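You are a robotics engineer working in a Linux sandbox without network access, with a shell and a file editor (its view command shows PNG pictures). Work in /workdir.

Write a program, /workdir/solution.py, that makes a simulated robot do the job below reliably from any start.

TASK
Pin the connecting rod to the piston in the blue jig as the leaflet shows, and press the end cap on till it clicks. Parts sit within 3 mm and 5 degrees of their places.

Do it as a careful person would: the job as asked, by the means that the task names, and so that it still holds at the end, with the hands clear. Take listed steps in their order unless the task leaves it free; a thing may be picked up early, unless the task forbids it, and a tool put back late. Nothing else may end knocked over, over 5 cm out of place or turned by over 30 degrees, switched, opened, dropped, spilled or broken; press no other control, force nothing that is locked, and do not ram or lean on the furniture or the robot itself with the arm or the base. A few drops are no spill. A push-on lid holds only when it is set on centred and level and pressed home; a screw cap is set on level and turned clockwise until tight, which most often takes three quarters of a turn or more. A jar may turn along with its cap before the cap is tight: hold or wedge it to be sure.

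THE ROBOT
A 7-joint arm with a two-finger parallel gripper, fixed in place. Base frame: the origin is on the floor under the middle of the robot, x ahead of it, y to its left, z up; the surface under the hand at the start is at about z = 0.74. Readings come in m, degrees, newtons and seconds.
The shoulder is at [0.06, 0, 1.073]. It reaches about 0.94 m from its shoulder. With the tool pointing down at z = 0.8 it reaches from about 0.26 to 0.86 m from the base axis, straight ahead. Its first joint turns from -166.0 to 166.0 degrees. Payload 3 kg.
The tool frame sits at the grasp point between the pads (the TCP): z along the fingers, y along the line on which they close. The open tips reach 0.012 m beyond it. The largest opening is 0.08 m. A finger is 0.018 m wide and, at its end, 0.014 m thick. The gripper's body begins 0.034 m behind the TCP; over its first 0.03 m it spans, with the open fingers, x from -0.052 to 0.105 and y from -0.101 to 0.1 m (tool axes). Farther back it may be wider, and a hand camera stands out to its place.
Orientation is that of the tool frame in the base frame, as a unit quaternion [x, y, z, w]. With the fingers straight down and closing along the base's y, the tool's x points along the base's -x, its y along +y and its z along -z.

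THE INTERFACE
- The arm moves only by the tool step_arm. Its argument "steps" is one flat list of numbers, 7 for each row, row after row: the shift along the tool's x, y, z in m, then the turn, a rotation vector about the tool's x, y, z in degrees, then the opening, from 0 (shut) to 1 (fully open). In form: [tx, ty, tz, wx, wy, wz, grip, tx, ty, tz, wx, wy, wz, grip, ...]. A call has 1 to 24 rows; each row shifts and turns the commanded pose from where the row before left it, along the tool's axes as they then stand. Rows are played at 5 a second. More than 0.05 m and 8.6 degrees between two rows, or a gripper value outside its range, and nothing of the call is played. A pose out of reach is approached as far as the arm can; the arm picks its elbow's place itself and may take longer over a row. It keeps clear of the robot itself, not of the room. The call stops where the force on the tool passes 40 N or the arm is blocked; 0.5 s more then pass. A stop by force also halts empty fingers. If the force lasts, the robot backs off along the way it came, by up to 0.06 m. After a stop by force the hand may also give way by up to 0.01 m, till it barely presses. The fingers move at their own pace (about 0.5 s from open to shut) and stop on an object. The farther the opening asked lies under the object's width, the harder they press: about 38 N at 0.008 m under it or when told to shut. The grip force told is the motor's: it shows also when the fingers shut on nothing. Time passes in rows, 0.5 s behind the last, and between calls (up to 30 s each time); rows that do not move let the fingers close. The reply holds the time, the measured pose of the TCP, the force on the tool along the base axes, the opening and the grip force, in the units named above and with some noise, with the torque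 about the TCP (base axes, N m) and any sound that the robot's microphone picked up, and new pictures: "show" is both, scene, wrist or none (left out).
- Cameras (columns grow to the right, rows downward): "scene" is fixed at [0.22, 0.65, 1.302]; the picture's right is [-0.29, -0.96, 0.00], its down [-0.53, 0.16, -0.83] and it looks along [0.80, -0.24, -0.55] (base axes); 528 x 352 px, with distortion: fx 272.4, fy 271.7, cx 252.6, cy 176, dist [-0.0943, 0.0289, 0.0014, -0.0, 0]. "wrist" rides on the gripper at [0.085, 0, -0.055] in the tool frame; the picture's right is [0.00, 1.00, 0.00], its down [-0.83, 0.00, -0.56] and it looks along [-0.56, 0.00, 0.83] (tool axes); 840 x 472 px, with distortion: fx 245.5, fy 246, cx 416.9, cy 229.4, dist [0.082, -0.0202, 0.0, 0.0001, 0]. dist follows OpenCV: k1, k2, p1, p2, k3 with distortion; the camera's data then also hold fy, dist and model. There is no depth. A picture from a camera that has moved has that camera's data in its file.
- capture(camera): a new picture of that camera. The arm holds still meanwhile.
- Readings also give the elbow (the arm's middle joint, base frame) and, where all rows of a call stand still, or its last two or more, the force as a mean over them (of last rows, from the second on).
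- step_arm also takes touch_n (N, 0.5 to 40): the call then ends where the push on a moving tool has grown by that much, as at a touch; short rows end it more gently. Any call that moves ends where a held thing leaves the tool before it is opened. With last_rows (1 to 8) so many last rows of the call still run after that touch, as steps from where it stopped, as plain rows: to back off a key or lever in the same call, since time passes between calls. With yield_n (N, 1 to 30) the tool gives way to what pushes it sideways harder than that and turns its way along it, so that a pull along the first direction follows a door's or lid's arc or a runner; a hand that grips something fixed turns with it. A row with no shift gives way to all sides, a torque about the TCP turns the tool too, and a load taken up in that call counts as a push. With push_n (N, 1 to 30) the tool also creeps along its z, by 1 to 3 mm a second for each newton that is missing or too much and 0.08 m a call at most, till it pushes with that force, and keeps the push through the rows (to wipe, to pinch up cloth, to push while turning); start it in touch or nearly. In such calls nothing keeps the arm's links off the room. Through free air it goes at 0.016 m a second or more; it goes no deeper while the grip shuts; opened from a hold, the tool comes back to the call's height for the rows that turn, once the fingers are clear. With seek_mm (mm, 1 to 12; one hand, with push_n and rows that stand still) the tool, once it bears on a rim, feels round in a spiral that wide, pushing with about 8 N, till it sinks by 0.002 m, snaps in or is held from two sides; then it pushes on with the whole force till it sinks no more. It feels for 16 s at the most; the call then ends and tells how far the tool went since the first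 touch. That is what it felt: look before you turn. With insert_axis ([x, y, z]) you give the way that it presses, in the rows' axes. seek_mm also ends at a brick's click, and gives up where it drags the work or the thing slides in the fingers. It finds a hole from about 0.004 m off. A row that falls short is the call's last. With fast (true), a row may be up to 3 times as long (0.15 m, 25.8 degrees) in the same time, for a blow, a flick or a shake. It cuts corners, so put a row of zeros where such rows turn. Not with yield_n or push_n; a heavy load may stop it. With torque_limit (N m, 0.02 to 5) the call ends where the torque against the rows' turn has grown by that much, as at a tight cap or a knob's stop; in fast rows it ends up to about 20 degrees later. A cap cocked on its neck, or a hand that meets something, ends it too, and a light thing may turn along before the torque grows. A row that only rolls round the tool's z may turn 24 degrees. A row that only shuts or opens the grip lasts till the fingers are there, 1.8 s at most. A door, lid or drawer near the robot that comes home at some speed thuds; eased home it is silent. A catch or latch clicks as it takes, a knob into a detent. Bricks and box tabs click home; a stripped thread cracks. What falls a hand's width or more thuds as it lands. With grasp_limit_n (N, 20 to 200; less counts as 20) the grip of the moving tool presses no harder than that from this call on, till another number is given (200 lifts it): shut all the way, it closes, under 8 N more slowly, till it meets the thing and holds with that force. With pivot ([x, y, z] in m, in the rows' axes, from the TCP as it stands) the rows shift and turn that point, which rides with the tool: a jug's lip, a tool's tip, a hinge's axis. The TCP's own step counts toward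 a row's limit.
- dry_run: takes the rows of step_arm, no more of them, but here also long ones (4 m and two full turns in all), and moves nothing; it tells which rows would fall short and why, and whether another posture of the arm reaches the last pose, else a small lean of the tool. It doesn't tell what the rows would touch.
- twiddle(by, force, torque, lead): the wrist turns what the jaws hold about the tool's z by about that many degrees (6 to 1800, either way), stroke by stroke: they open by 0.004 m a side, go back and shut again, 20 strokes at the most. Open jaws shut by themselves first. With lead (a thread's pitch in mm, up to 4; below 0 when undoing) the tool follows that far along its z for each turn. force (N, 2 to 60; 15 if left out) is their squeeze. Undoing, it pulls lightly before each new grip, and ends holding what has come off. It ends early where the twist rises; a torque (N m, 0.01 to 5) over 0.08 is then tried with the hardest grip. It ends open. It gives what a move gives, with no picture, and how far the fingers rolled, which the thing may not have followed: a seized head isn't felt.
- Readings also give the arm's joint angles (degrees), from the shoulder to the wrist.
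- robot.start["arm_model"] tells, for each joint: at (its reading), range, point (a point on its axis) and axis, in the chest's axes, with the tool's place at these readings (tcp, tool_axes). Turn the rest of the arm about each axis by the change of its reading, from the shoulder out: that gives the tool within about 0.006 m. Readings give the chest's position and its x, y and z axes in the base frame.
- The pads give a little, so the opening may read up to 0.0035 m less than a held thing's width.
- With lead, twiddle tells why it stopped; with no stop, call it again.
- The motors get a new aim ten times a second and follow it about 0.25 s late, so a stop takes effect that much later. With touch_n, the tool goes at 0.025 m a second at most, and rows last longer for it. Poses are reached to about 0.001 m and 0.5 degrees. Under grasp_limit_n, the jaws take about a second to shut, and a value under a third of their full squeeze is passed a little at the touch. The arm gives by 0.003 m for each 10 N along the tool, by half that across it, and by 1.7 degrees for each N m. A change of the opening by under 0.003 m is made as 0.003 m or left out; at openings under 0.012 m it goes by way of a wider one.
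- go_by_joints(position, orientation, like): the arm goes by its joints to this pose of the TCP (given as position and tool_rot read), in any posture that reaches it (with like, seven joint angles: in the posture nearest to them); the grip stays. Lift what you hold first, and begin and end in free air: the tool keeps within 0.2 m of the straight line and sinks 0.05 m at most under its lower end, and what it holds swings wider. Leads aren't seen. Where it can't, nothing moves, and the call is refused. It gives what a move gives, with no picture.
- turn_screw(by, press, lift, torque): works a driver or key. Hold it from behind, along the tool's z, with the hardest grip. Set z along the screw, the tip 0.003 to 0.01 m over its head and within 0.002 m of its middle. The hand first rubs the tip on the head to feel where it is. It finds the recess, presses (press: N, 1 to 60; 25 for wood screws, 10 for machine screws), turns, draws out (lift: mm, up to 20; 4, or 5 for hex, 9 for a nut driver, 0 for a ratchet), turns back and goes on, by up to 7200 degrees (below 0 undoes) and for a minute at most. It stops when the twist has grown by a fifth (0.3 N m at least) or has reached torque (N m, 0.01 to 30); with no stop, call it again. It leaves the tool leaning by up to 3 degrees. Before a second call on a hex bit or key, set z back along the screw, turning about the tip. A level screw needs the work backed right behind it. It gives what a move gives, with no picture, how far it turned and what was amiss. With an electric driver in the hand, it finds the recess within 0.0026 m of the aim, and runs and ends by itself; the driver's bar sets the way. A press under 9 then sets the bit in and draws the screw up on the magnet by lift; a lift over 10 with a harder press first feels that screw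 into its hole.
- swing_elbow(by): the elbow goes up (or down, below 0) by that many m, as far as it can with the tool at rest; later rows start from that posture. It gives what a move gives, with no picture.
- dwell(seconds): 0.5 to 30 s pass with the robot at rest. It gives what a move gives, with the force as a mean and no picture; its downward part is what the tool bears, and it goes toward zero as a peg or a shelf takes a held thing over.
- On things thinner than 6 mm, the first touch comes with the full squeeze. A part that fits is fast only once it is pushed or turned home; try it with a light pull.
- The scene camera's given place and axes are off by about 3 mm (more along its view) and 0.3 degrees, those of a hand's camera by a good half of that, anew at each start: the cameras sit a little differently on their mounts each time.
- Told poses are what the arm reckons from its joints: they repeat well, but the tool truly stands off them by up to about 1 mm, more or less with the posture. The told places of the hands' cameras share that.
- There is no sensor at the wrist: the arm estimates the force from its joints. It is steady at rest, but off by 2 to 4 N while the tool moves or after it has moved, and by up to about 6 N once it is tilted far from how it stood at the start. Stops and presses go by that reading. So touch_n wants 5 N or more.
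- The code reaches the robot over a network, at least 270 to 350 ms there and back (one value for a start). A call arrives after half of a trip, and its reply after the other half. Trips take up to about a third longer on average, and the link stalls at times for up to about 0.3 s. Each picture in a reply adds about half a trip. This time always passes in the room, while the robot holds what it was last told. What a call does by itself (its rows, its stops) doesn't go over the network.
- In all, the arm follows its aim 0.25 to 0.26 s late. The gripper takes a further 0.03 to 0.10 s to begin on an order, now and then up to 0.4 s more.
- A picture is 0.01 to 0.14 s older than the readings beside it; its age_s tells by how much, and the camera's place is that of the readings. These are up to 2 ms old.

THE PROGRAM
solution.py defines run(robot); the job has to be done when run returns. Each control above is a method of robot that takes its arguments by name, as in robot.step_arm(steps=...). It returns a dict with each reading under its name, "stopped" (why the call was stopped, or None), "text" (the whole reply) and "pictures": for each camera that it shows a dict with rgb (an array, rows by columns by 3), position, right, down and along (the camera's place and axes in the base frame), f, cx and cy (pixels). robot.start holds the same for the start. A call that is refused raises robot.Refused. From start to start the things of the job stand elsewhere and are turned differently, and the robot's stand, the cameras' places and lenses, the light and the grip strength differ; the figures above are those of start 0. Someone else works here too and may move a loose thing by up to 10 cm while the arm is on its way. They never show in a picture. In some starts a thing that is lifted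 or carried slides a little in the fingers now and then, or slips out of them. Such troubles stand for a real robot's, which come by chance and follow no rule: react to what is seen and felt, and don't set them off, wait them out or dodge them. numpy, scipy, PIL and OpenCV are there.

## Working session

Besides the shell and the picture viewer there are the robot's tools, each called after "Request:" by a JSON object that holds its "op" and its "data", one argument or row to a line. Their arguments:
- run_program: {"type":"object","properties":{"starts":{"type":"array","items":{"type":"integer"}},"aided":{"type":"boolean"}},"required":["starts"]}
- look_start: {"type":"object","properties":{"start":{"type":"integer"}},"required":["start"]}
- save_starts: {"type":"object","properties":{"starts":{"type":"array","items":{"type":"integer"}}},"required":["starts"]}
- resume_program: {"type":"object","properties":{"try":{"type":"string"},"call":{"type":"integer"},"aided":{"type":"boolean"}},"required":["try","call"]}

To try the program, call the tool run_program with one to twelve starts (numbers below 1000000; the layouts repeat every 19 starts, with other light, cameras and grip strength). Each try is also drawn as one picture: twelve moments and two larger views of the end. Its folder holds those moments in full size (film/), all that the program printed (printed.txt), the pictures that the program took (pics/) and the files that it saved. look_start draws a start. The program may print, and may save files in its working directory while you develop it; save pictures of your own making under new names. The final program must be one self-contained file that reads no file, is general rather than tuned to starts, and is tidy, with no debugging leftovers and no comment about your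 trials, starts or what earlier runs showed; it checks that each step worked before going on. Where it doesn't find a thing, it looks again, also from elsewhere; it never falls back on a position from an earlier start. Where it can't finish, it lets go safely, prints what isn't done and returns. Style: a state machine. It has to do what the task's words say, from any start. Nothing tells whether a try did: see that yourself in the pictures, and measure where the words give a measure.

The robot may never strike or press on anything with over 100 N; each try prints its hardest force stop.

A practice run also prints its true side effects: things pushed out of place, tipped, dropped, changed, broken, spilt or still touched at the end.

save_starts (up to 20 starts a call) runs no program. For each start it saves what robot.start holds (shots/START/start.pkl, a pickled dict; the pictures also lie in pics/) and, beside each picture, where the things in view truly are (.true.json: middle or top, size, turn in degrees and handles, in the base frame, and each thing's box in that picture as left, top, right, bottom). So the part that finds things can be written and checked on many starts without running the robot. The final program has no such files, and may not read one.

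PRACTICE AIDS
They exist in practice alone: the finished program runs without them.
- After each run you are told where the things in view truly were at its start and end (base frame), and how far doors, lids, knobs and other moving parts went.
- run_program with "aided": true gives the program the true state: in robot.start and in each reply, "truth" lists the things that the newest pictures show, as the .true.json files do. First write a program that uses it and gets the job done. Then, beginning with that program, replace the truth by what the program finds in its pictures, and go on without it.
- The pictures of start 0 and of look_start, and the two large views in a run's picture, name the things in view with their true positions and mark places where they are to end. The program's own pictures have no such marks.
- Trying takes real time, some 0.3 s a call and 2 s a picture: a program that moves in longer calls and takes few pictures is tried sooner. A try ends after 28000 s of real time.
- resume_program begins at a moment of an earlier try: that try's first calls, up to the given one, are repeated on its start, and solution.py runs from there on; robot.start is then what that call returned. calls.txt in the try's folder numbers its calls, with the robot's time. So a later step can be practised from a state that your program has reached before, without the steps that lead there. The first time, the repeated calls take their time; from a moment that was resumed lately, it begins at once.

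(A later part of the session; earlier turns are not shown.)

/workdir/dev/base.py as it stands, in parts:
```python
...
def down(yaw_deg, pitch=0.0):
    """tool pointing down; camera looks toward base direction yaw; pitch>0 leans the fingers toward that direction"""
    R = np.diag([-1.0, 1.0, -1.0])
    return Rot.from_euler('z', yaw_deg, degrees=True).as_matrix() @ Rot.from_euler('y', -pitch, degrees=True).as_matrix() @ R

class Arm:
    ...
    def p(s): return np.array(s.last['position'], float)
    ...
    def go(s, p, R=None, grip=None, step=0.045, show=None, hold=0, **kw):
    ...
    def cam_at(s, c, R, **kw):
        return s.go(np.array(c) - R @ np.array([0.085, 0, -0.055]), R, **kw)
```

Request:
{"op": "run_program", "data": {
  "starts": [0],
  "aided": true
}}

```text
start 0: the program ran to its end; ended at 56 s after 39 calls; force stops 0; side effects: none; picture: runs/002_start0/film.png
truly, at the start (base frame, m): piston middle [0.784, 0.013, 0.765], turned -116.0 degrees; connecting rod middle [0.721, 0.332, 0.748], turned 179.0 degrees; piston pin middle [0.725, 0.266, 0.758], turned -45.0 degrees; end cap middle [0.574, 0.256, 0.745], turned 92.0 degrees
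truly, at the end (base frame, m): piston middle [0.784, 0.013, 0.765], turned -116.0 degrees; connecting rod middle [0.721, 0.332, 0.748], turned 179.0 degrees; piston pin middle [0.725, 0.266, 0.758], turned -45.0 degrees; end cap middle [0.574, 0.256, 0.745], turned 92.0 degrees; leaflet middle [0.906, 0.285, 0.873], turned -90.0 degrees
3.8]
elbow: [0.296, 0.0791, 1.2839]
joints allow a turn about the tool's z of: [130.0, -260.0]
chest position: [-0.0001, 0.0001, 1.073]
chest axes: [[1.0, 0.0, 0.0], [0.0, 1.0, 0.0], [0.0, 0.0, 1.0]]
time_s: 29.0
position: [0.6552, 0.1009, 0.8246]
tool_rot: [0.0, 1.0, -0.002, -0.003]
ft_force: [-0.1, -0.5, 0.9]
mean force: [-0.09, -0.38, 0.45]
torque: [-0.17, -0.03, 0.02]
grip_width: 0.08
grasp_force: 0.0
joint angles: [7.1, 30.7, 2.5, 115.0, -2.5, 34.6, 11.4]
elbow: [0.29, 0.0321, 1.303]
joints allow a turn about the tool's z of: [140.0, -250.0]
chest position: [-0.0001, 0.0001, 1.073]
chest axes: [[1.0, 0.0, 0.0], [0.0, 1.0, 0.0], [0.0, 0.0, 1.0]]
time_s: 34.2
position: [0.6554, 0.3892, 0.8246]
tool_rot: [-0.003, 1.0, 0.002, -0.003]
ft_force: [-0.3, -0.5, 0.9]
mean force: [-0.24, -0.4, 0.66]
torque: [-0.03, 0.02, -0.11]
grip_width: 0.08
grasp_force: 0.1
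joint angles: [28.4, 46.5, 5.8, 86.3, -5.3, 47.6, 35.7]
elbow: [0.3069, 0.143, 1.231]
joints allow a turn about the tool's z of: [110.0, -270.0]
chest position: [-0.0001, 0.0001, 1.073]
chest axes: [[1.0, 0.0, 0.0], [0.0, 1.0, 0.0], [0.0, 0.0, 1.0]]
time_s: 40.1
position: [0.6543, -0.0402, 0.8251]
tool_rot: [0.0, 1.0, -0.003, 0.002]
ft_force: [0.2, 0.6, 1.5]
mean force: [0.15, 0.66, 1.28]
torque: [-0.17, 0.02, -0.03]
grip_width: 0.08
grasp_force: 0.0
joint angles: [-3.8, 29.5, 0.0, 117.3, -0.6, 33.0, -3.3]
elbow: [0.287, -0.0151, 1.3079]
joints allow a turn about the tool's z of: [160.0, -240.0]
chest position: [-0.0001, 0.0001, 1.073]
chest axes: [[1.0, 0.0, 0.0], [0.0, 1.0, 0.0], [0.0, 0.0, 1.0]]
time_s: 46.4
position: [0.6298, 0.1847, 0.8351]
tool_rot: [-0.706, 0.708, 0.002, 0.002]
ft_force: [1.3, -1.4, 1.5]
mean force: [1.19, -1.17, 0.97]
torque: [0.2, 0.04, -0.09]
grip_width: 0.08
grasp_force: 0.0
joint angles: [-1.2, 30.3, 19.1, 116.3, -15.7, 35.7, -61.5]
elbow: [0.2869, 0.0221, 1.3059]
joints allow a turn about the tool's z of: [230.0, -170.0]
chest position: [-0.0001, 0.0001, 1.073]
chest axes: [[1.0, 0.0, 0.0], [0.0, 1.0, 0.0], [0.0, 0.0, 1.0]]
time_s: 54.9
position: [0.6295, 0.2153, 0.8344]
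tool_rot: [0.706, 0.708, 0.0, 0.001]
ft_force: [-0.3, -0.2, 0.3]
mean force: [-0.22, -0.02, -0.07]
torque: [-0.05, 0.04, 0.0]
grip_width: 0.08
grasp_force: 0.1
joint angles: [31.1, 30.6, -10.5, 114.1, 8.9, 36.0, 104.6]
elbow: [0.265, 0.106, 1.3041]
joints allow a turn about the tool's z of: [40.0, -350.0]
chest position: [-0.0001, 0.0001, 1.073]
chest axes: [[1.0, 0.0, 0.0], [0.0, 1.0, 0.0], [0.0, 0.0, 1.0]]
```

```bash
cd /workdir; ls runs/002_start0 runs/002_start0/pics | head -50; python3 -c "
import pickle,cv2,numpy as np
S=pickle.load(open('runs/002_start0/shots.pkl','rb'))
ims=[s[0]['rgb'][:,:,::-1] for s in S]
cv2.imwrite('pics/a.png',np.vstack([np.hstack(ims[i*2:i*2+2]) for i in range(2)]))
cv2.imwrite('pics/b.png',np.vstack([np.hstack(ims[4+i*2:4+i*2+2]) for i in range(4)]))
"
```

```text
runs/002_start0:
calls.txt
film
film.png
pics
printed.txt
shots.pkl
solution.py

runs/002_start0/pics:
000_scene.json
000_scene.png
000_wrist.json
000_wrist.png
002_wrist.json
002_wrist.png
005_wrist.json
005_wrist.png
007_wrist.json
007_wrist.png
010_wrist.json
010_wrist.png
012_wrist.json
012_wrist.png
018_wrist.json
018_wrist.png
023_wrist.json
023_wrist.png
028_wrist.json
028_wrist.png
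033_wrist.json
033_wrist.png
038_wrist.json
038_wrist.png
043_wrist.json
043_wrist.png
048_wrist.json
048_wrist.png
```

View /workdir/pics/a.png

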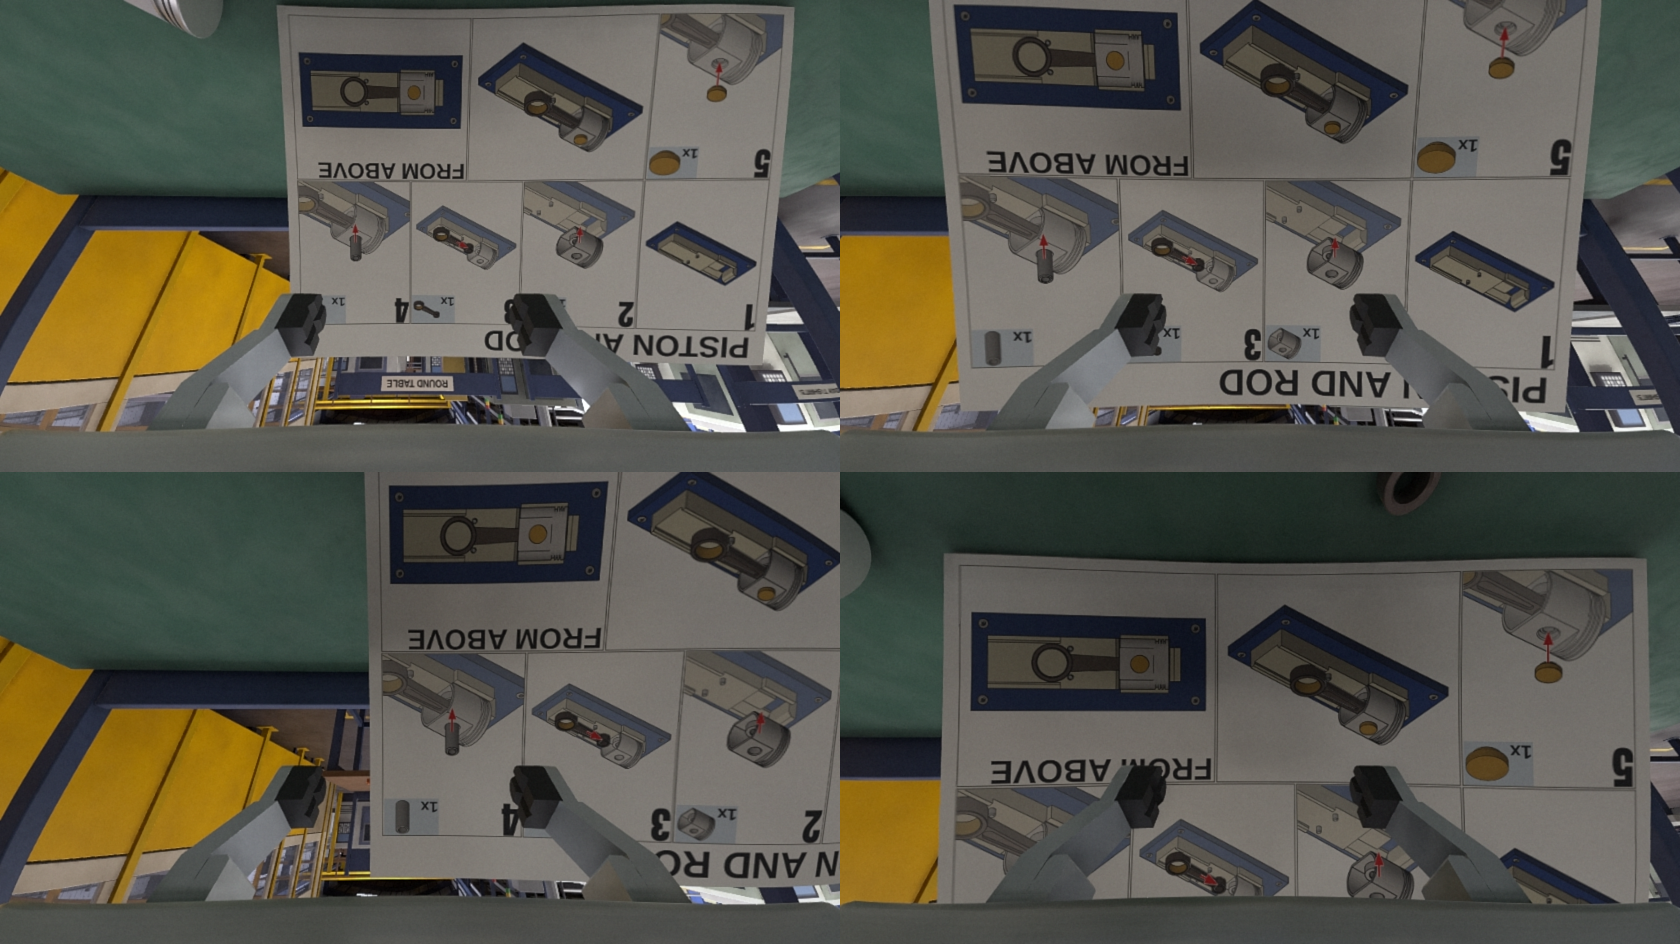

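View /workdir/pics/b.png

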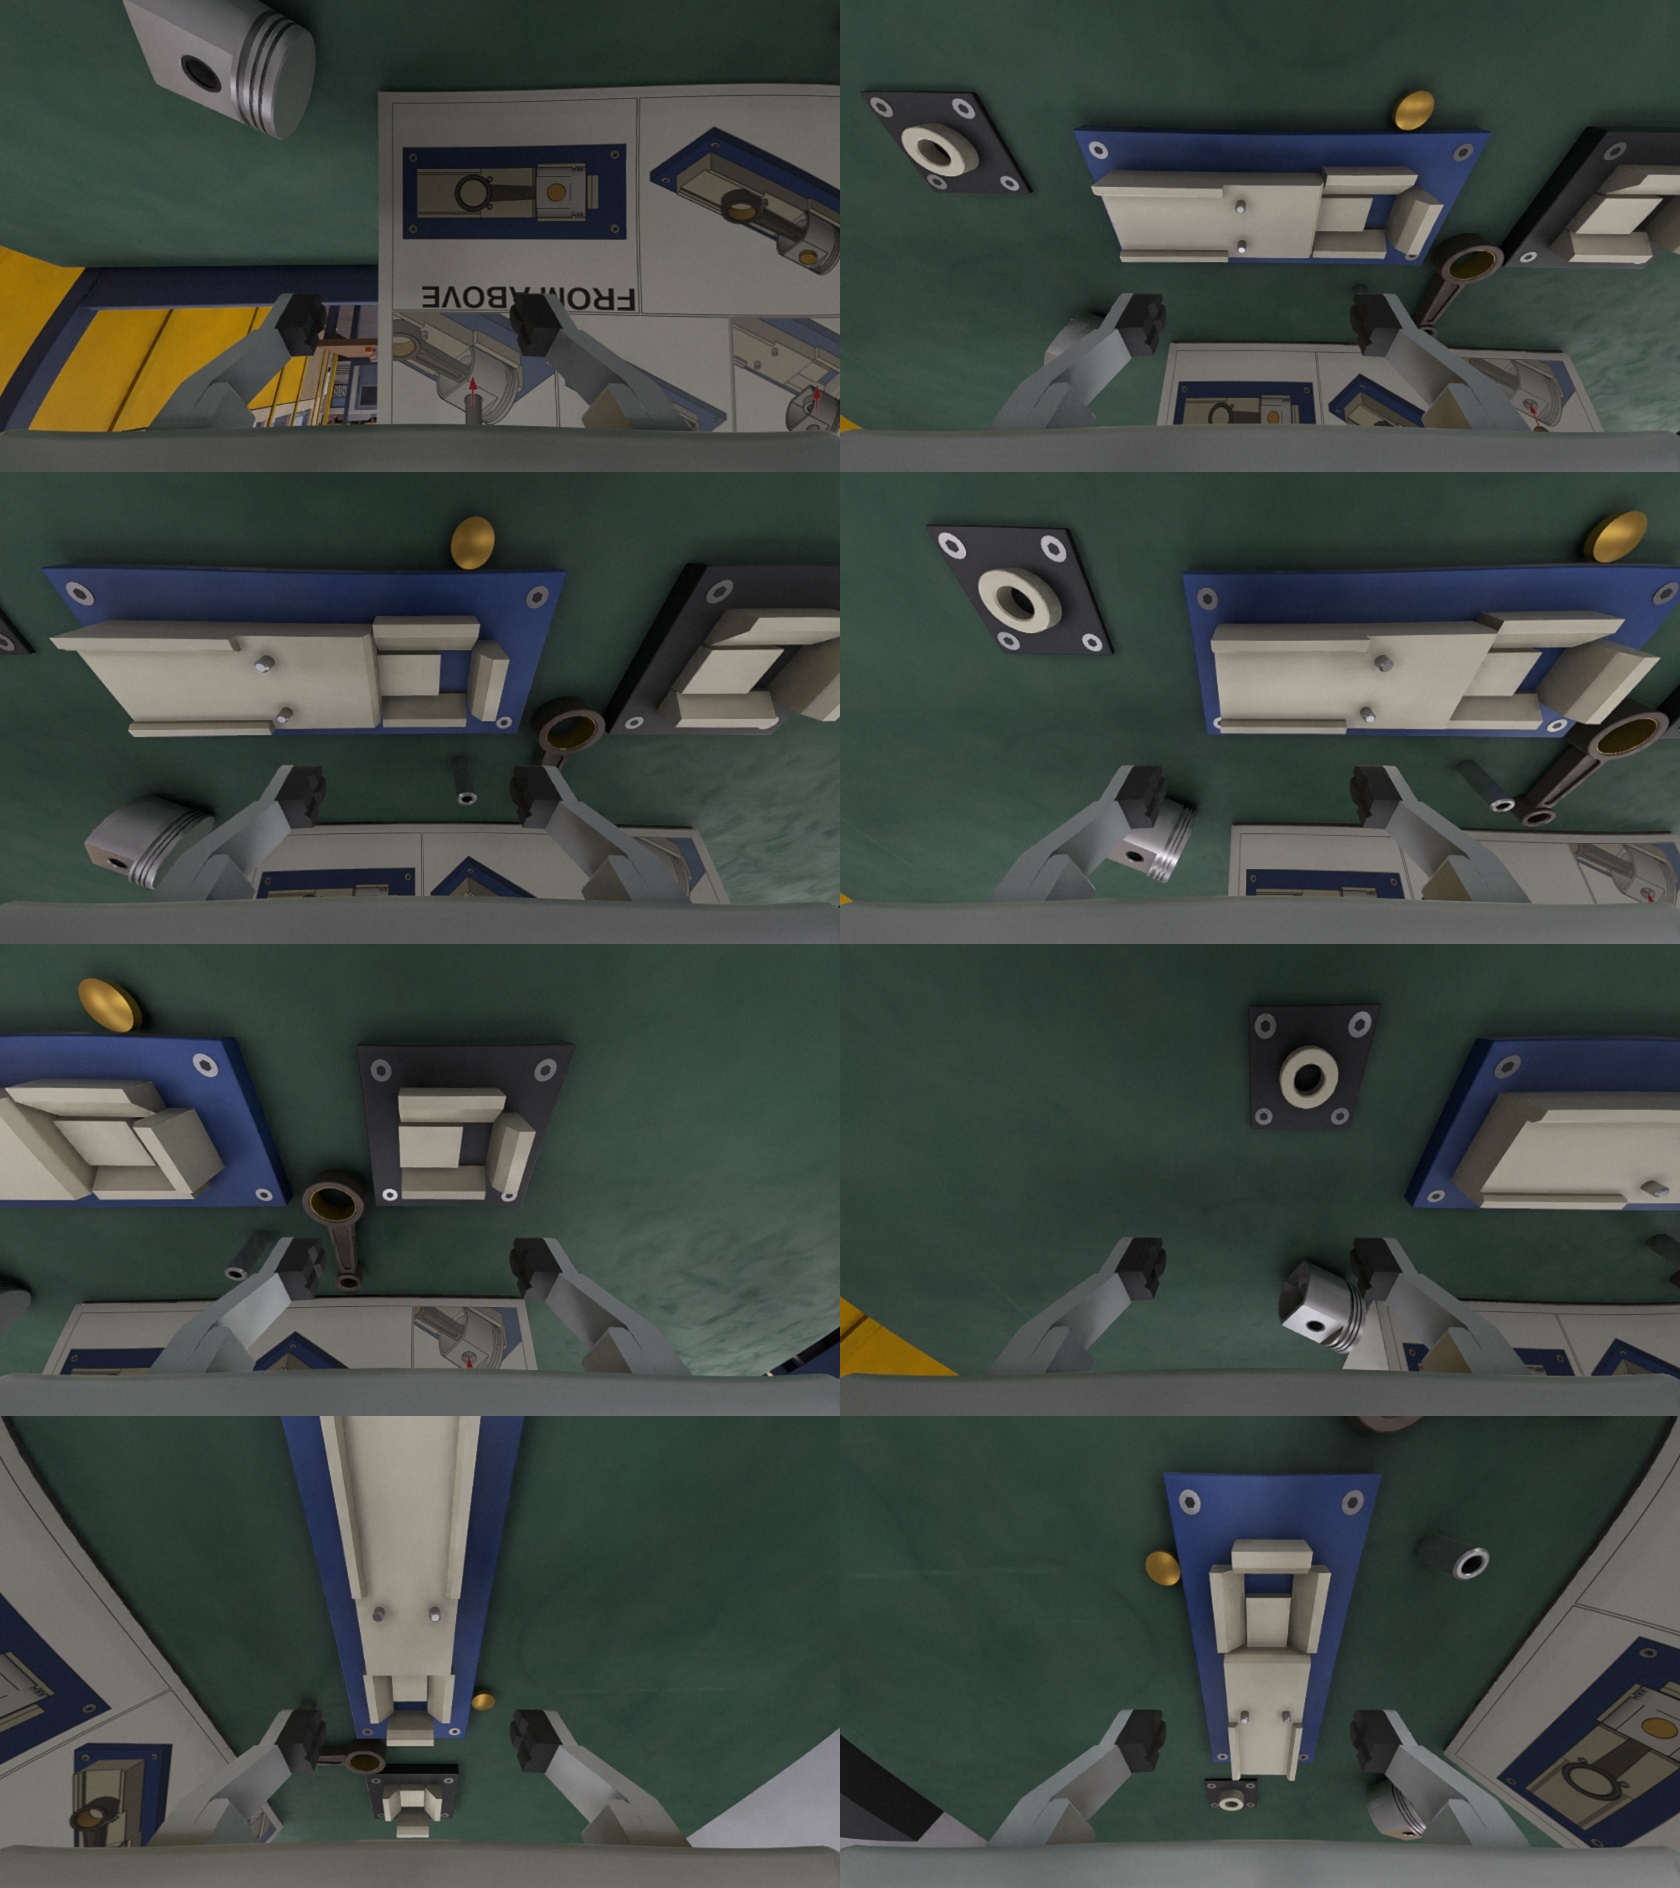

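```bash
cd /workdir; python3 -c "
import pickle,cv2,numpy as np
S=pickle.load(open('runs/002_start0/shots.pkl','rb'))
ims=[s[0]['rgb'][:,:,::-1] for s in S]
a=ims[1][170:375,110:750][::-1,::-1]; b=ims[3][90:300,110:810][::-1,::-1]
a=cv2.resize(a,(1800,int(a.shape[0]*1800/a.shape[1])),interpolation=cv2.INTER_CUBIC);b=cv2.resize(b,(1800,int(b.shape[0]*1800/b.shape[1])),interpolation=cv2.INTER_CUBIC)
cv2.imwrite('pics/a.png',np.clip(np.vstack([a,b])*1.8,0,255).astype(np.uint8))
"
```

```text
(no output)
```

View /workdir/pics/a.png

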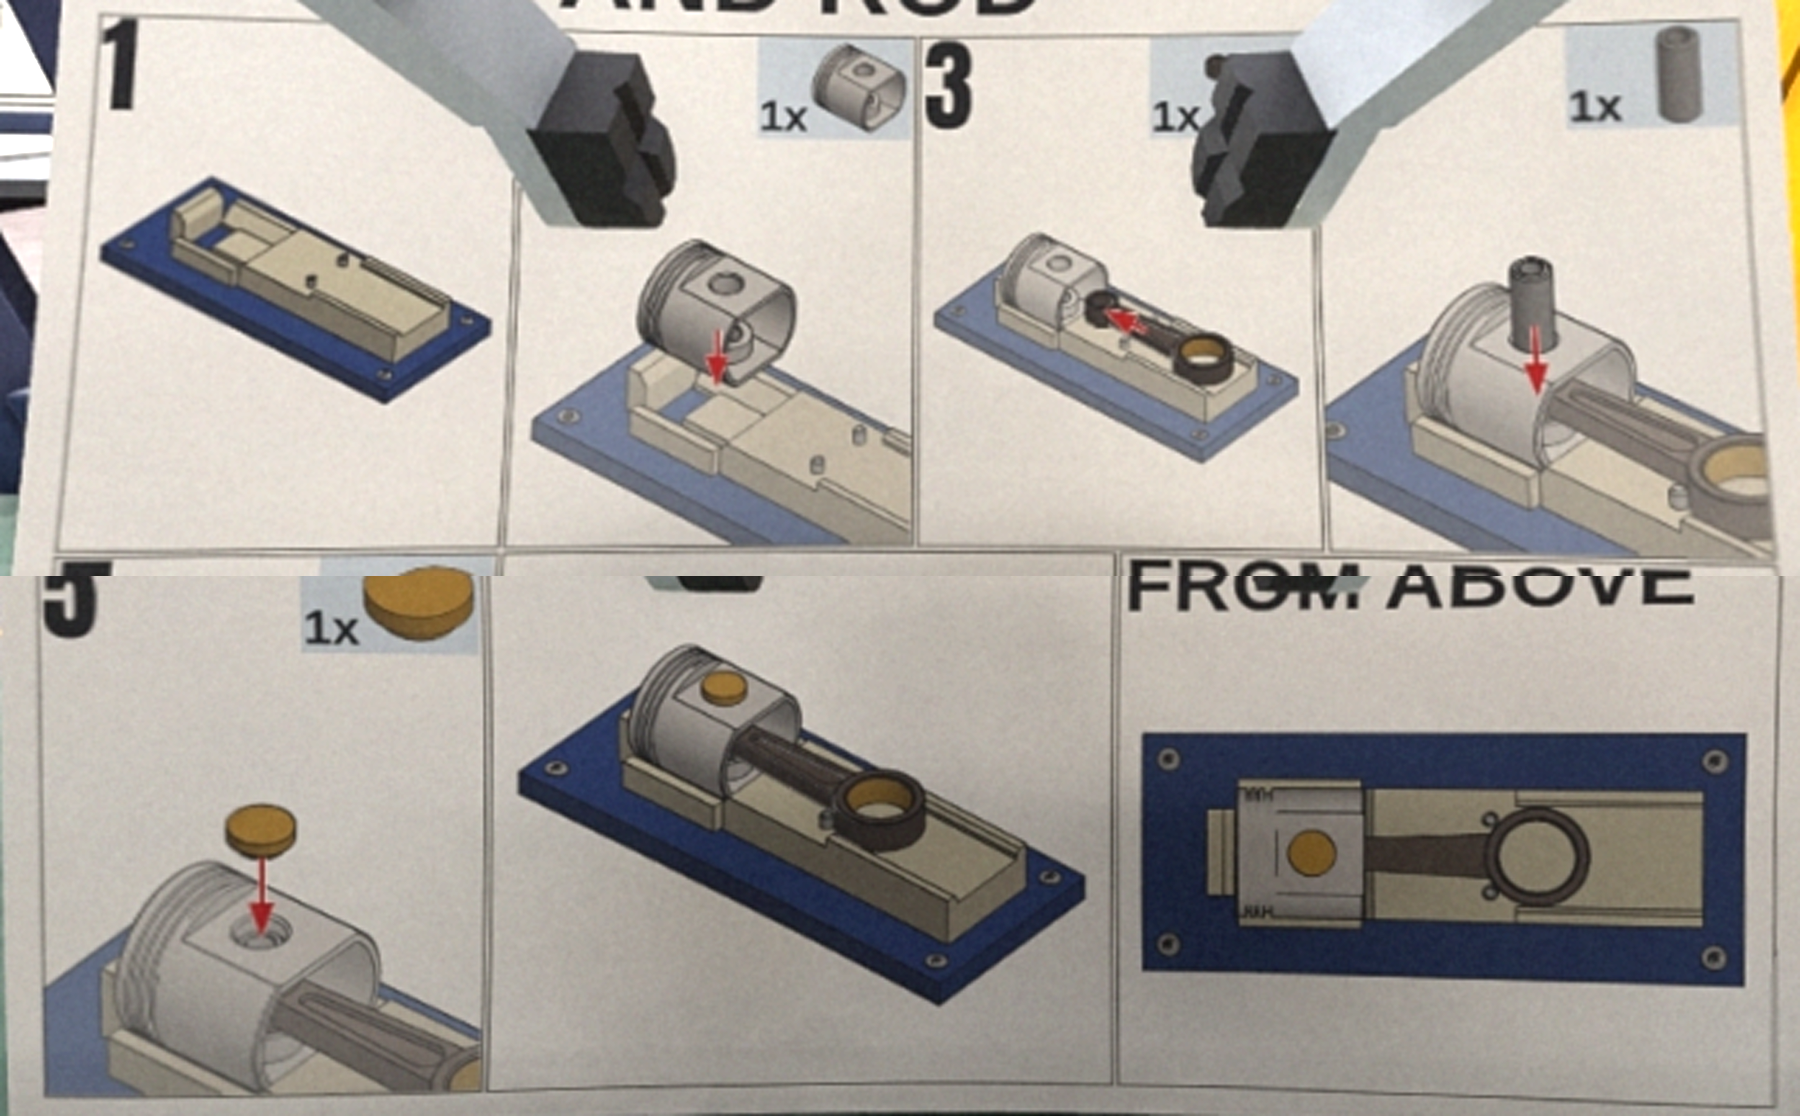

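View /workdir/runs/002_start0/film.png

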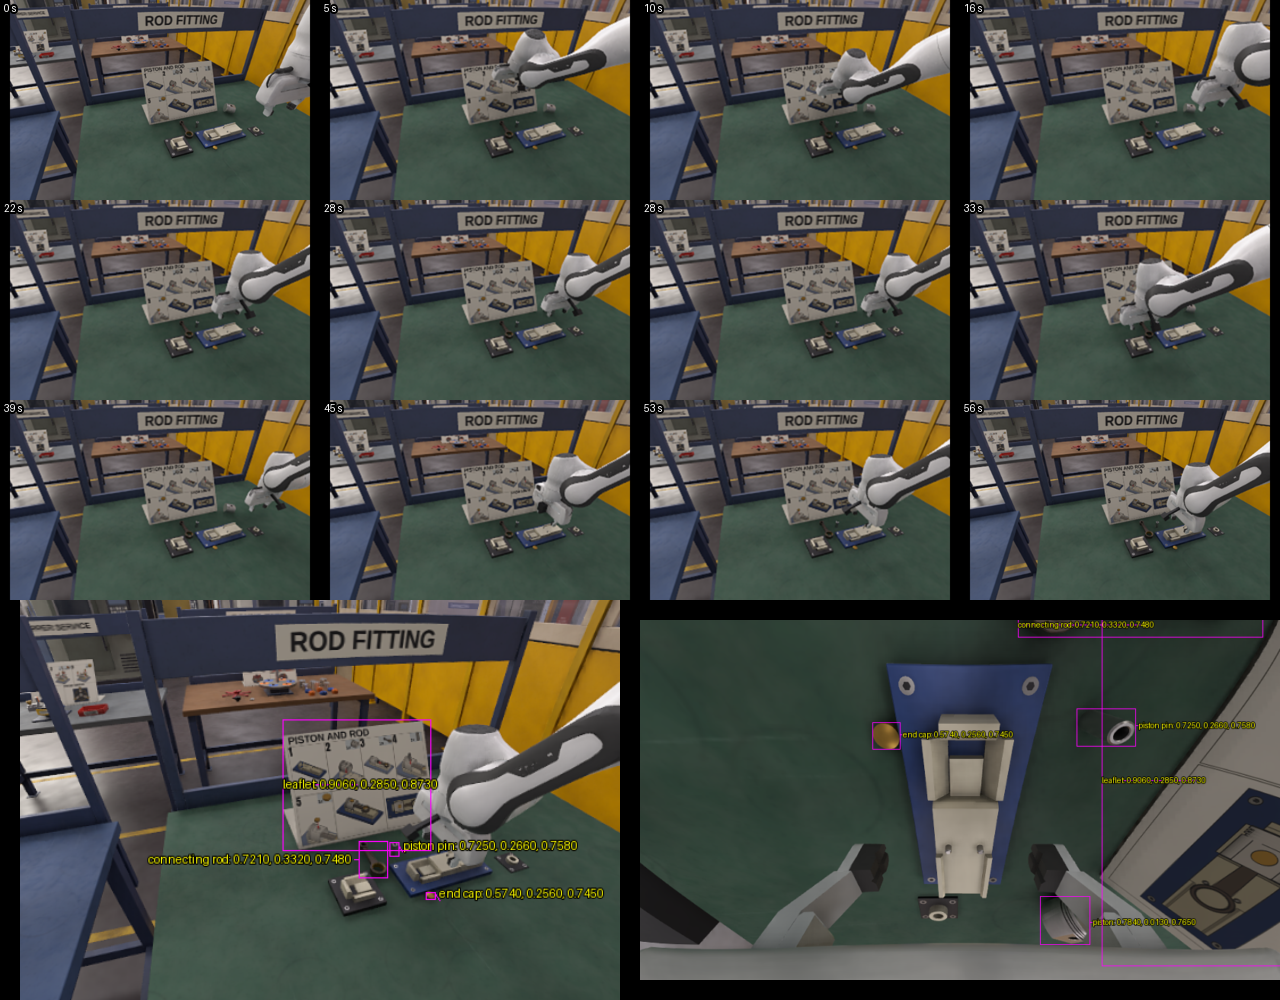

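```bash
cd /workdir; cat dev/base.py > solution.py; cat >> solution.py <<'EOF'

def run(robot):
    a = Arm(robot)
    T = {t['name']:t for t in robot.start['truth']}
    shots=[]
    def snap(tag):
        r = robot.capture(camera='wrist'); shots.append((dict(r['pictures']['wrist']), a.p, a.R, tag))
    def view(tag, tgt, yaw, back, h, pit=0):
        d = np.array([np.cos(np.radians(yaw)), np.sin(np.radians(yaw)), 0])
        c = np.array([tgt[0],tgt[1],0.74+h]) - back*d
        a.go([a.p[0],a.p[1],max(a.p[2],0.86)])
        a.cam_at([c[0],c[1],max(c[2],0.915)], down(yaw,pit)); a.cam_at(c, down(yaw,pit), hold=2); snap(tag)
    print(T)
    P = T['piston']['centre']
    if P[0] > 0.6:
        for yaw,back,h in [(0,0,0.13),(0,0.04,0.13),(-26,0.0,0.13),(-26,0.05,0.13),(60,0.08,0.125),(60,0.0,0.125),(-90,0.0,0.125),(-116,0.08,0.125)]:
            view('piston',P,yaw,back,h)
    else:
        for yaw in (61,-29,-119,151):
            for back,h in [(0,0.13),(0.07,0.125)]:
                view('piston',P,yaw,back,h)
        view('piston',P,61,0.15,0.085); view('piston',P,-119,0.15,0.085)
        for yaw in (-8,82,-98):
            for back,h in [(0,0.125),(0.06,0.125)]:
                view('rod',T['connecting rod']['centre'],yaw,back,h)
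        for yaw,back,h in [(0,0,0.085),(0,0.04,0.085),(90,0.05,0.085),(-90,0.05,0.085)]:
            view('cap',T['end cap']['centre'],yaw,back,h)
        for yaw,back,h in [(0,0,0.115),(0,0.04,0.115),(90,0.05,0.115),(-90,0.05,0.115)]:
            view('pin',T['piston pin']['centre'],yaw,back,h)
        J=(0.59,0.03)
        for yaw in (0,45,90,180,-90,-45):
            for back,h in [(0.02,0.14),(0.10,0.14)]:
                if yaw==180 and back>0.05: continue
                view('jig',J,yaw if yaw!=180 else 150,back,h)
            if yaw==180: a.go(a.p,down(30))
    pickle.dump(shots,open('shots.pkl','wb'))
EOF
```

```text
(no output)
```

Request:
{"op": "run_program", "data": {
  "starts": [0,4],
  "aided": true
}}

```text
start 0: the program ran to its end; ended at 45 s after 32 calls; force stops 0; side effects: none; picture: runs/003_start0/film.png
truly, at the start (base frame, m): piston middle [0.784, 0.013, 0.765], turned -116.0 degrees; connecting rod middle [0.721, 0.332, 0.748], turned 179.0 degrees; piston pin middle [0.725, 0.266, 0.758], turned -45.0 degrees; end cap middle [0.574, 0.256, 0.745], turned 92.0 degrees
truly, at the end (base frame, m): piston middle [0.784, 0.013, 0.765], turned -116.0 degrees; connecting rod middle [0.721, 0.332, 0.748], turned 179.0 degrees; piston pin middle [0.725, 0.266, 0.758], turned -45.0 degrees; end cap middle [0.574, 0.256, 0.745], turned 92.0 degrees; leaflet middle [0.91, 0.289, 0.873], turned -89.0 degrees
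{'piston': {'name': 'piston', 'centre': [0.784, 0.013, 0.765], 'size': [0.052, 0.054, 0.054], 'yaw': -116.0, 'tilt': 170, 'foot_top_z': [0.734, 0.796]}, 'connecting rod': {'name': 'connecting rod', 'centre': [0.721, 0.332, 0.748], 'size': [0.12, 0.04, 0.016], 'yaw': 179.0, 'tilt': 0, 'foot_top_z': [0.74, 0.756]}, 'piston pin': {'name': 'piston pin', 'centre': [0.725, 0.266, 0.758], 'size': [0.014, 0.014, 0.036], 'yaw': -45.0, 'tilt': 0, 'foot_top_z': [0.74, 0.775]}, 'end cap': {'name': 'end cap', 'centre': [0.574, 0.256, 0.745], 'size': [0.019, 0.019, 0.01], 'yaw': 92.0, 'tilt': 0, 'foot_top_z': [0.74, 0.75]}}

start 4: the program ran to its end; ended at 191 s after 142 calls; force stops 0; side effects: none; picture: runs/003_start4/film.png
truly, at the start (base frame, m): piston middle [0.432, 0.192, 0.765], turned 61.0 degrees; connecting rod middle [0.436, 0.113, 0.748], turned -8.0 degrees; piston pin middle [0.681, 0.102, 0.758], turned -16.0 degrees; end cap middle [0.674, -0.165, 0.745], turned -61.0 degrees
truly, at the end (base frame, m): piston middle [0.432, 0.192, 0.765], turned 61.0 degrees; connecting rod middle [0.436, 0.113, 0.748], turned -8.0 degrees; piston pin middle [0.681, 0.102, 0.758], turned -16.0 degrees; end cap middle [0.674, -0.165, 0.745], turned -61.0 degrees; leaflet middle [0.921, 0.023, 0.873], turned -93.0 degrees
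{'piston': {'name': 'piston', 'centre': [0.432, 0.192, 0.765], 'size': [0.052, 0.054, 0.054], 'yaw': 61.0, 'tilt': 10, 'foot_top_z': [0.734, 0.796]}, 'connecting rod': {'name': 'connecting rod', 'centre': [0.436, 0.113, 0.748], 'size': [0.12, 0.04, 0.016], 'yaw': -8.0, 'tilt': 0, 'foot_top_z': [0.74, 0.756]}, 'piston pin': {'name': 'piston pin', 'centre': [0.681, 0.102, 0.758], 'size': [0.014, 0.014, 0.036], 'yaw': -16.0, 'tilt': 0, 'foot_top_z': [0.74, 0.775]}, 'end cap': {'name': 'end cap', 'centre': [0.674, -0.165, 0.745], 'size': [0.019, 0.019, 0.01], 'yaw': -61.0, 'tilt': 0, 'foot_top_z': [0.74, 0.75]}}
```

```bash
cd /workdir; cat > dev/util.py <<'EOF'
import numpy as np, cv2, pickle
def Kd(p): return np.array([[p['f'],0,p['cx']],[0,p['fy'],p['cy']],[0,0,1.]]), np.array(p['dist'],float)
def axes(p):
    A=np.array([p['right'],p['down'],p['along']],float); U,_,V=np.linalg.svd(A); return U@V
def proj(p,X):
    X=np.asarray(X,float); q=(X-p['position'])@axes(p).T
    x=q[...,0]/q[...,2]; y=q[...,1]/q[...,2]; k1,k2,p1,p2,k3=p['dist']; r=x*x+y*y; g=1+k1*r+k2*r*r+k3*r**3
    return np.stack([p['f']*(x*g+2*p1*x*y+p2*(r+2*x*x))+p['cx'], p['fy']*(y*g+p1*(r+2*y*y)+2*p2*x*y)+p['cy']],-1)
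def ray(p,uv):
    K,d=Kd(p); n=cv2.undistortPointsIter(np.asarray(uv,float).reshape(-1,1,2),K,d,None,None,(3,50,1e-9)).reshape(-1,2)
    v=np.c_[n,np.ones(len(n))]@axes(p); return v/np.linalg.norm(v,axis=1,keepdims=True)
def aimed(p,X,half,n=400,gain=1.0):
    """virtual pinhole view centred on X, half = half width in m at X"""
    X=np.array(X,float); a=X-p['position']; a/=np.linalg.norm(a); r=np.array(p['right'])-a*(a@p['right']); r/=np.linalg.norm(r); d=np.cross(a,r)
    g=np.linspace(-half,half,n); P=X-g[None,:,None]*r-g[:,None,None]*d
    uv=proj(p,P).astype(np.float32)
    return np.clip(cv2.remap(p['rgb'][:,:,::-1].astype(np.float32),uv[...,0],uv[...,1],cv2.INTER_CUBIC)*gain,0,255).astype(np.uint8)
def ortho(p,c,yaw,hx,hy,res):
    ex=np.array([np.cos(yaw),np.sin(yaw),0]); ey=np.array([-np.sin(yaw),np.cos(yaw),0])
    gx=np.arange(-hx,hx,res); gy=np.arange(hy,-hy,-res)
    P=np.array(c)+gx[None,:,None]*ex+gy[:,None,None]*ey
    uv=proj(p,P).astype(np.float32)
    return cv2.remap(np.ascontiguousarray(p['rgb'][:,:,::-1]),uv[...,0],uv[...,1],cv2.INTER_CUBIC)
def sheet(ims,cols,path):
    h=max(i.shape[0] for i in ims); w=max(i.shape[1] for i in ims)
    out=np.zeros((h*((len(ims)+cols-1)//cols),w*cols,3),np.uint8)
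    for k,i in enumerate(ims): out[k//cols*h:k//cols*h+i.shape[0],k%cols*w:k%cols*w+i.shape[1]]=i
    cv2.imwrite(path,out)
EOF
python3 -c "
import sys; sys.path.insert(0,'dev')
from util import *
S0=pickle.load(open('runs/003_start0/shots.pkl','rb'));S=pickle.load(open('runs/003_start4/shots.pkl','rb'))
ims=[aimed(s[0],[0.784,0.013,0.768],0.042,330,1.4) for s in S0]+[aimed(s[0],[0.432, 0.192,0.768],0.042,330,1.2) for s in S if s[3]=='piston']
sheet(ims,6,'pics/a.png')
ims=[aimed(s[0],[0.436, 0.113, 0.75],0.066,400,1.6) for s in S if s[3]=='rod'][:4]+[aimed(s[0],[0.674, -0.165, 0.745],0.018,400,1.3) for s in S if s[3]=='cap']+[aimed(s[0],[0.681, 0.102, 0.76],0.025,400,1.6) for s in S if s[3]=='pin']
sheet(ims,4,'pics/b.png')
"
```

```text
(no output)
```

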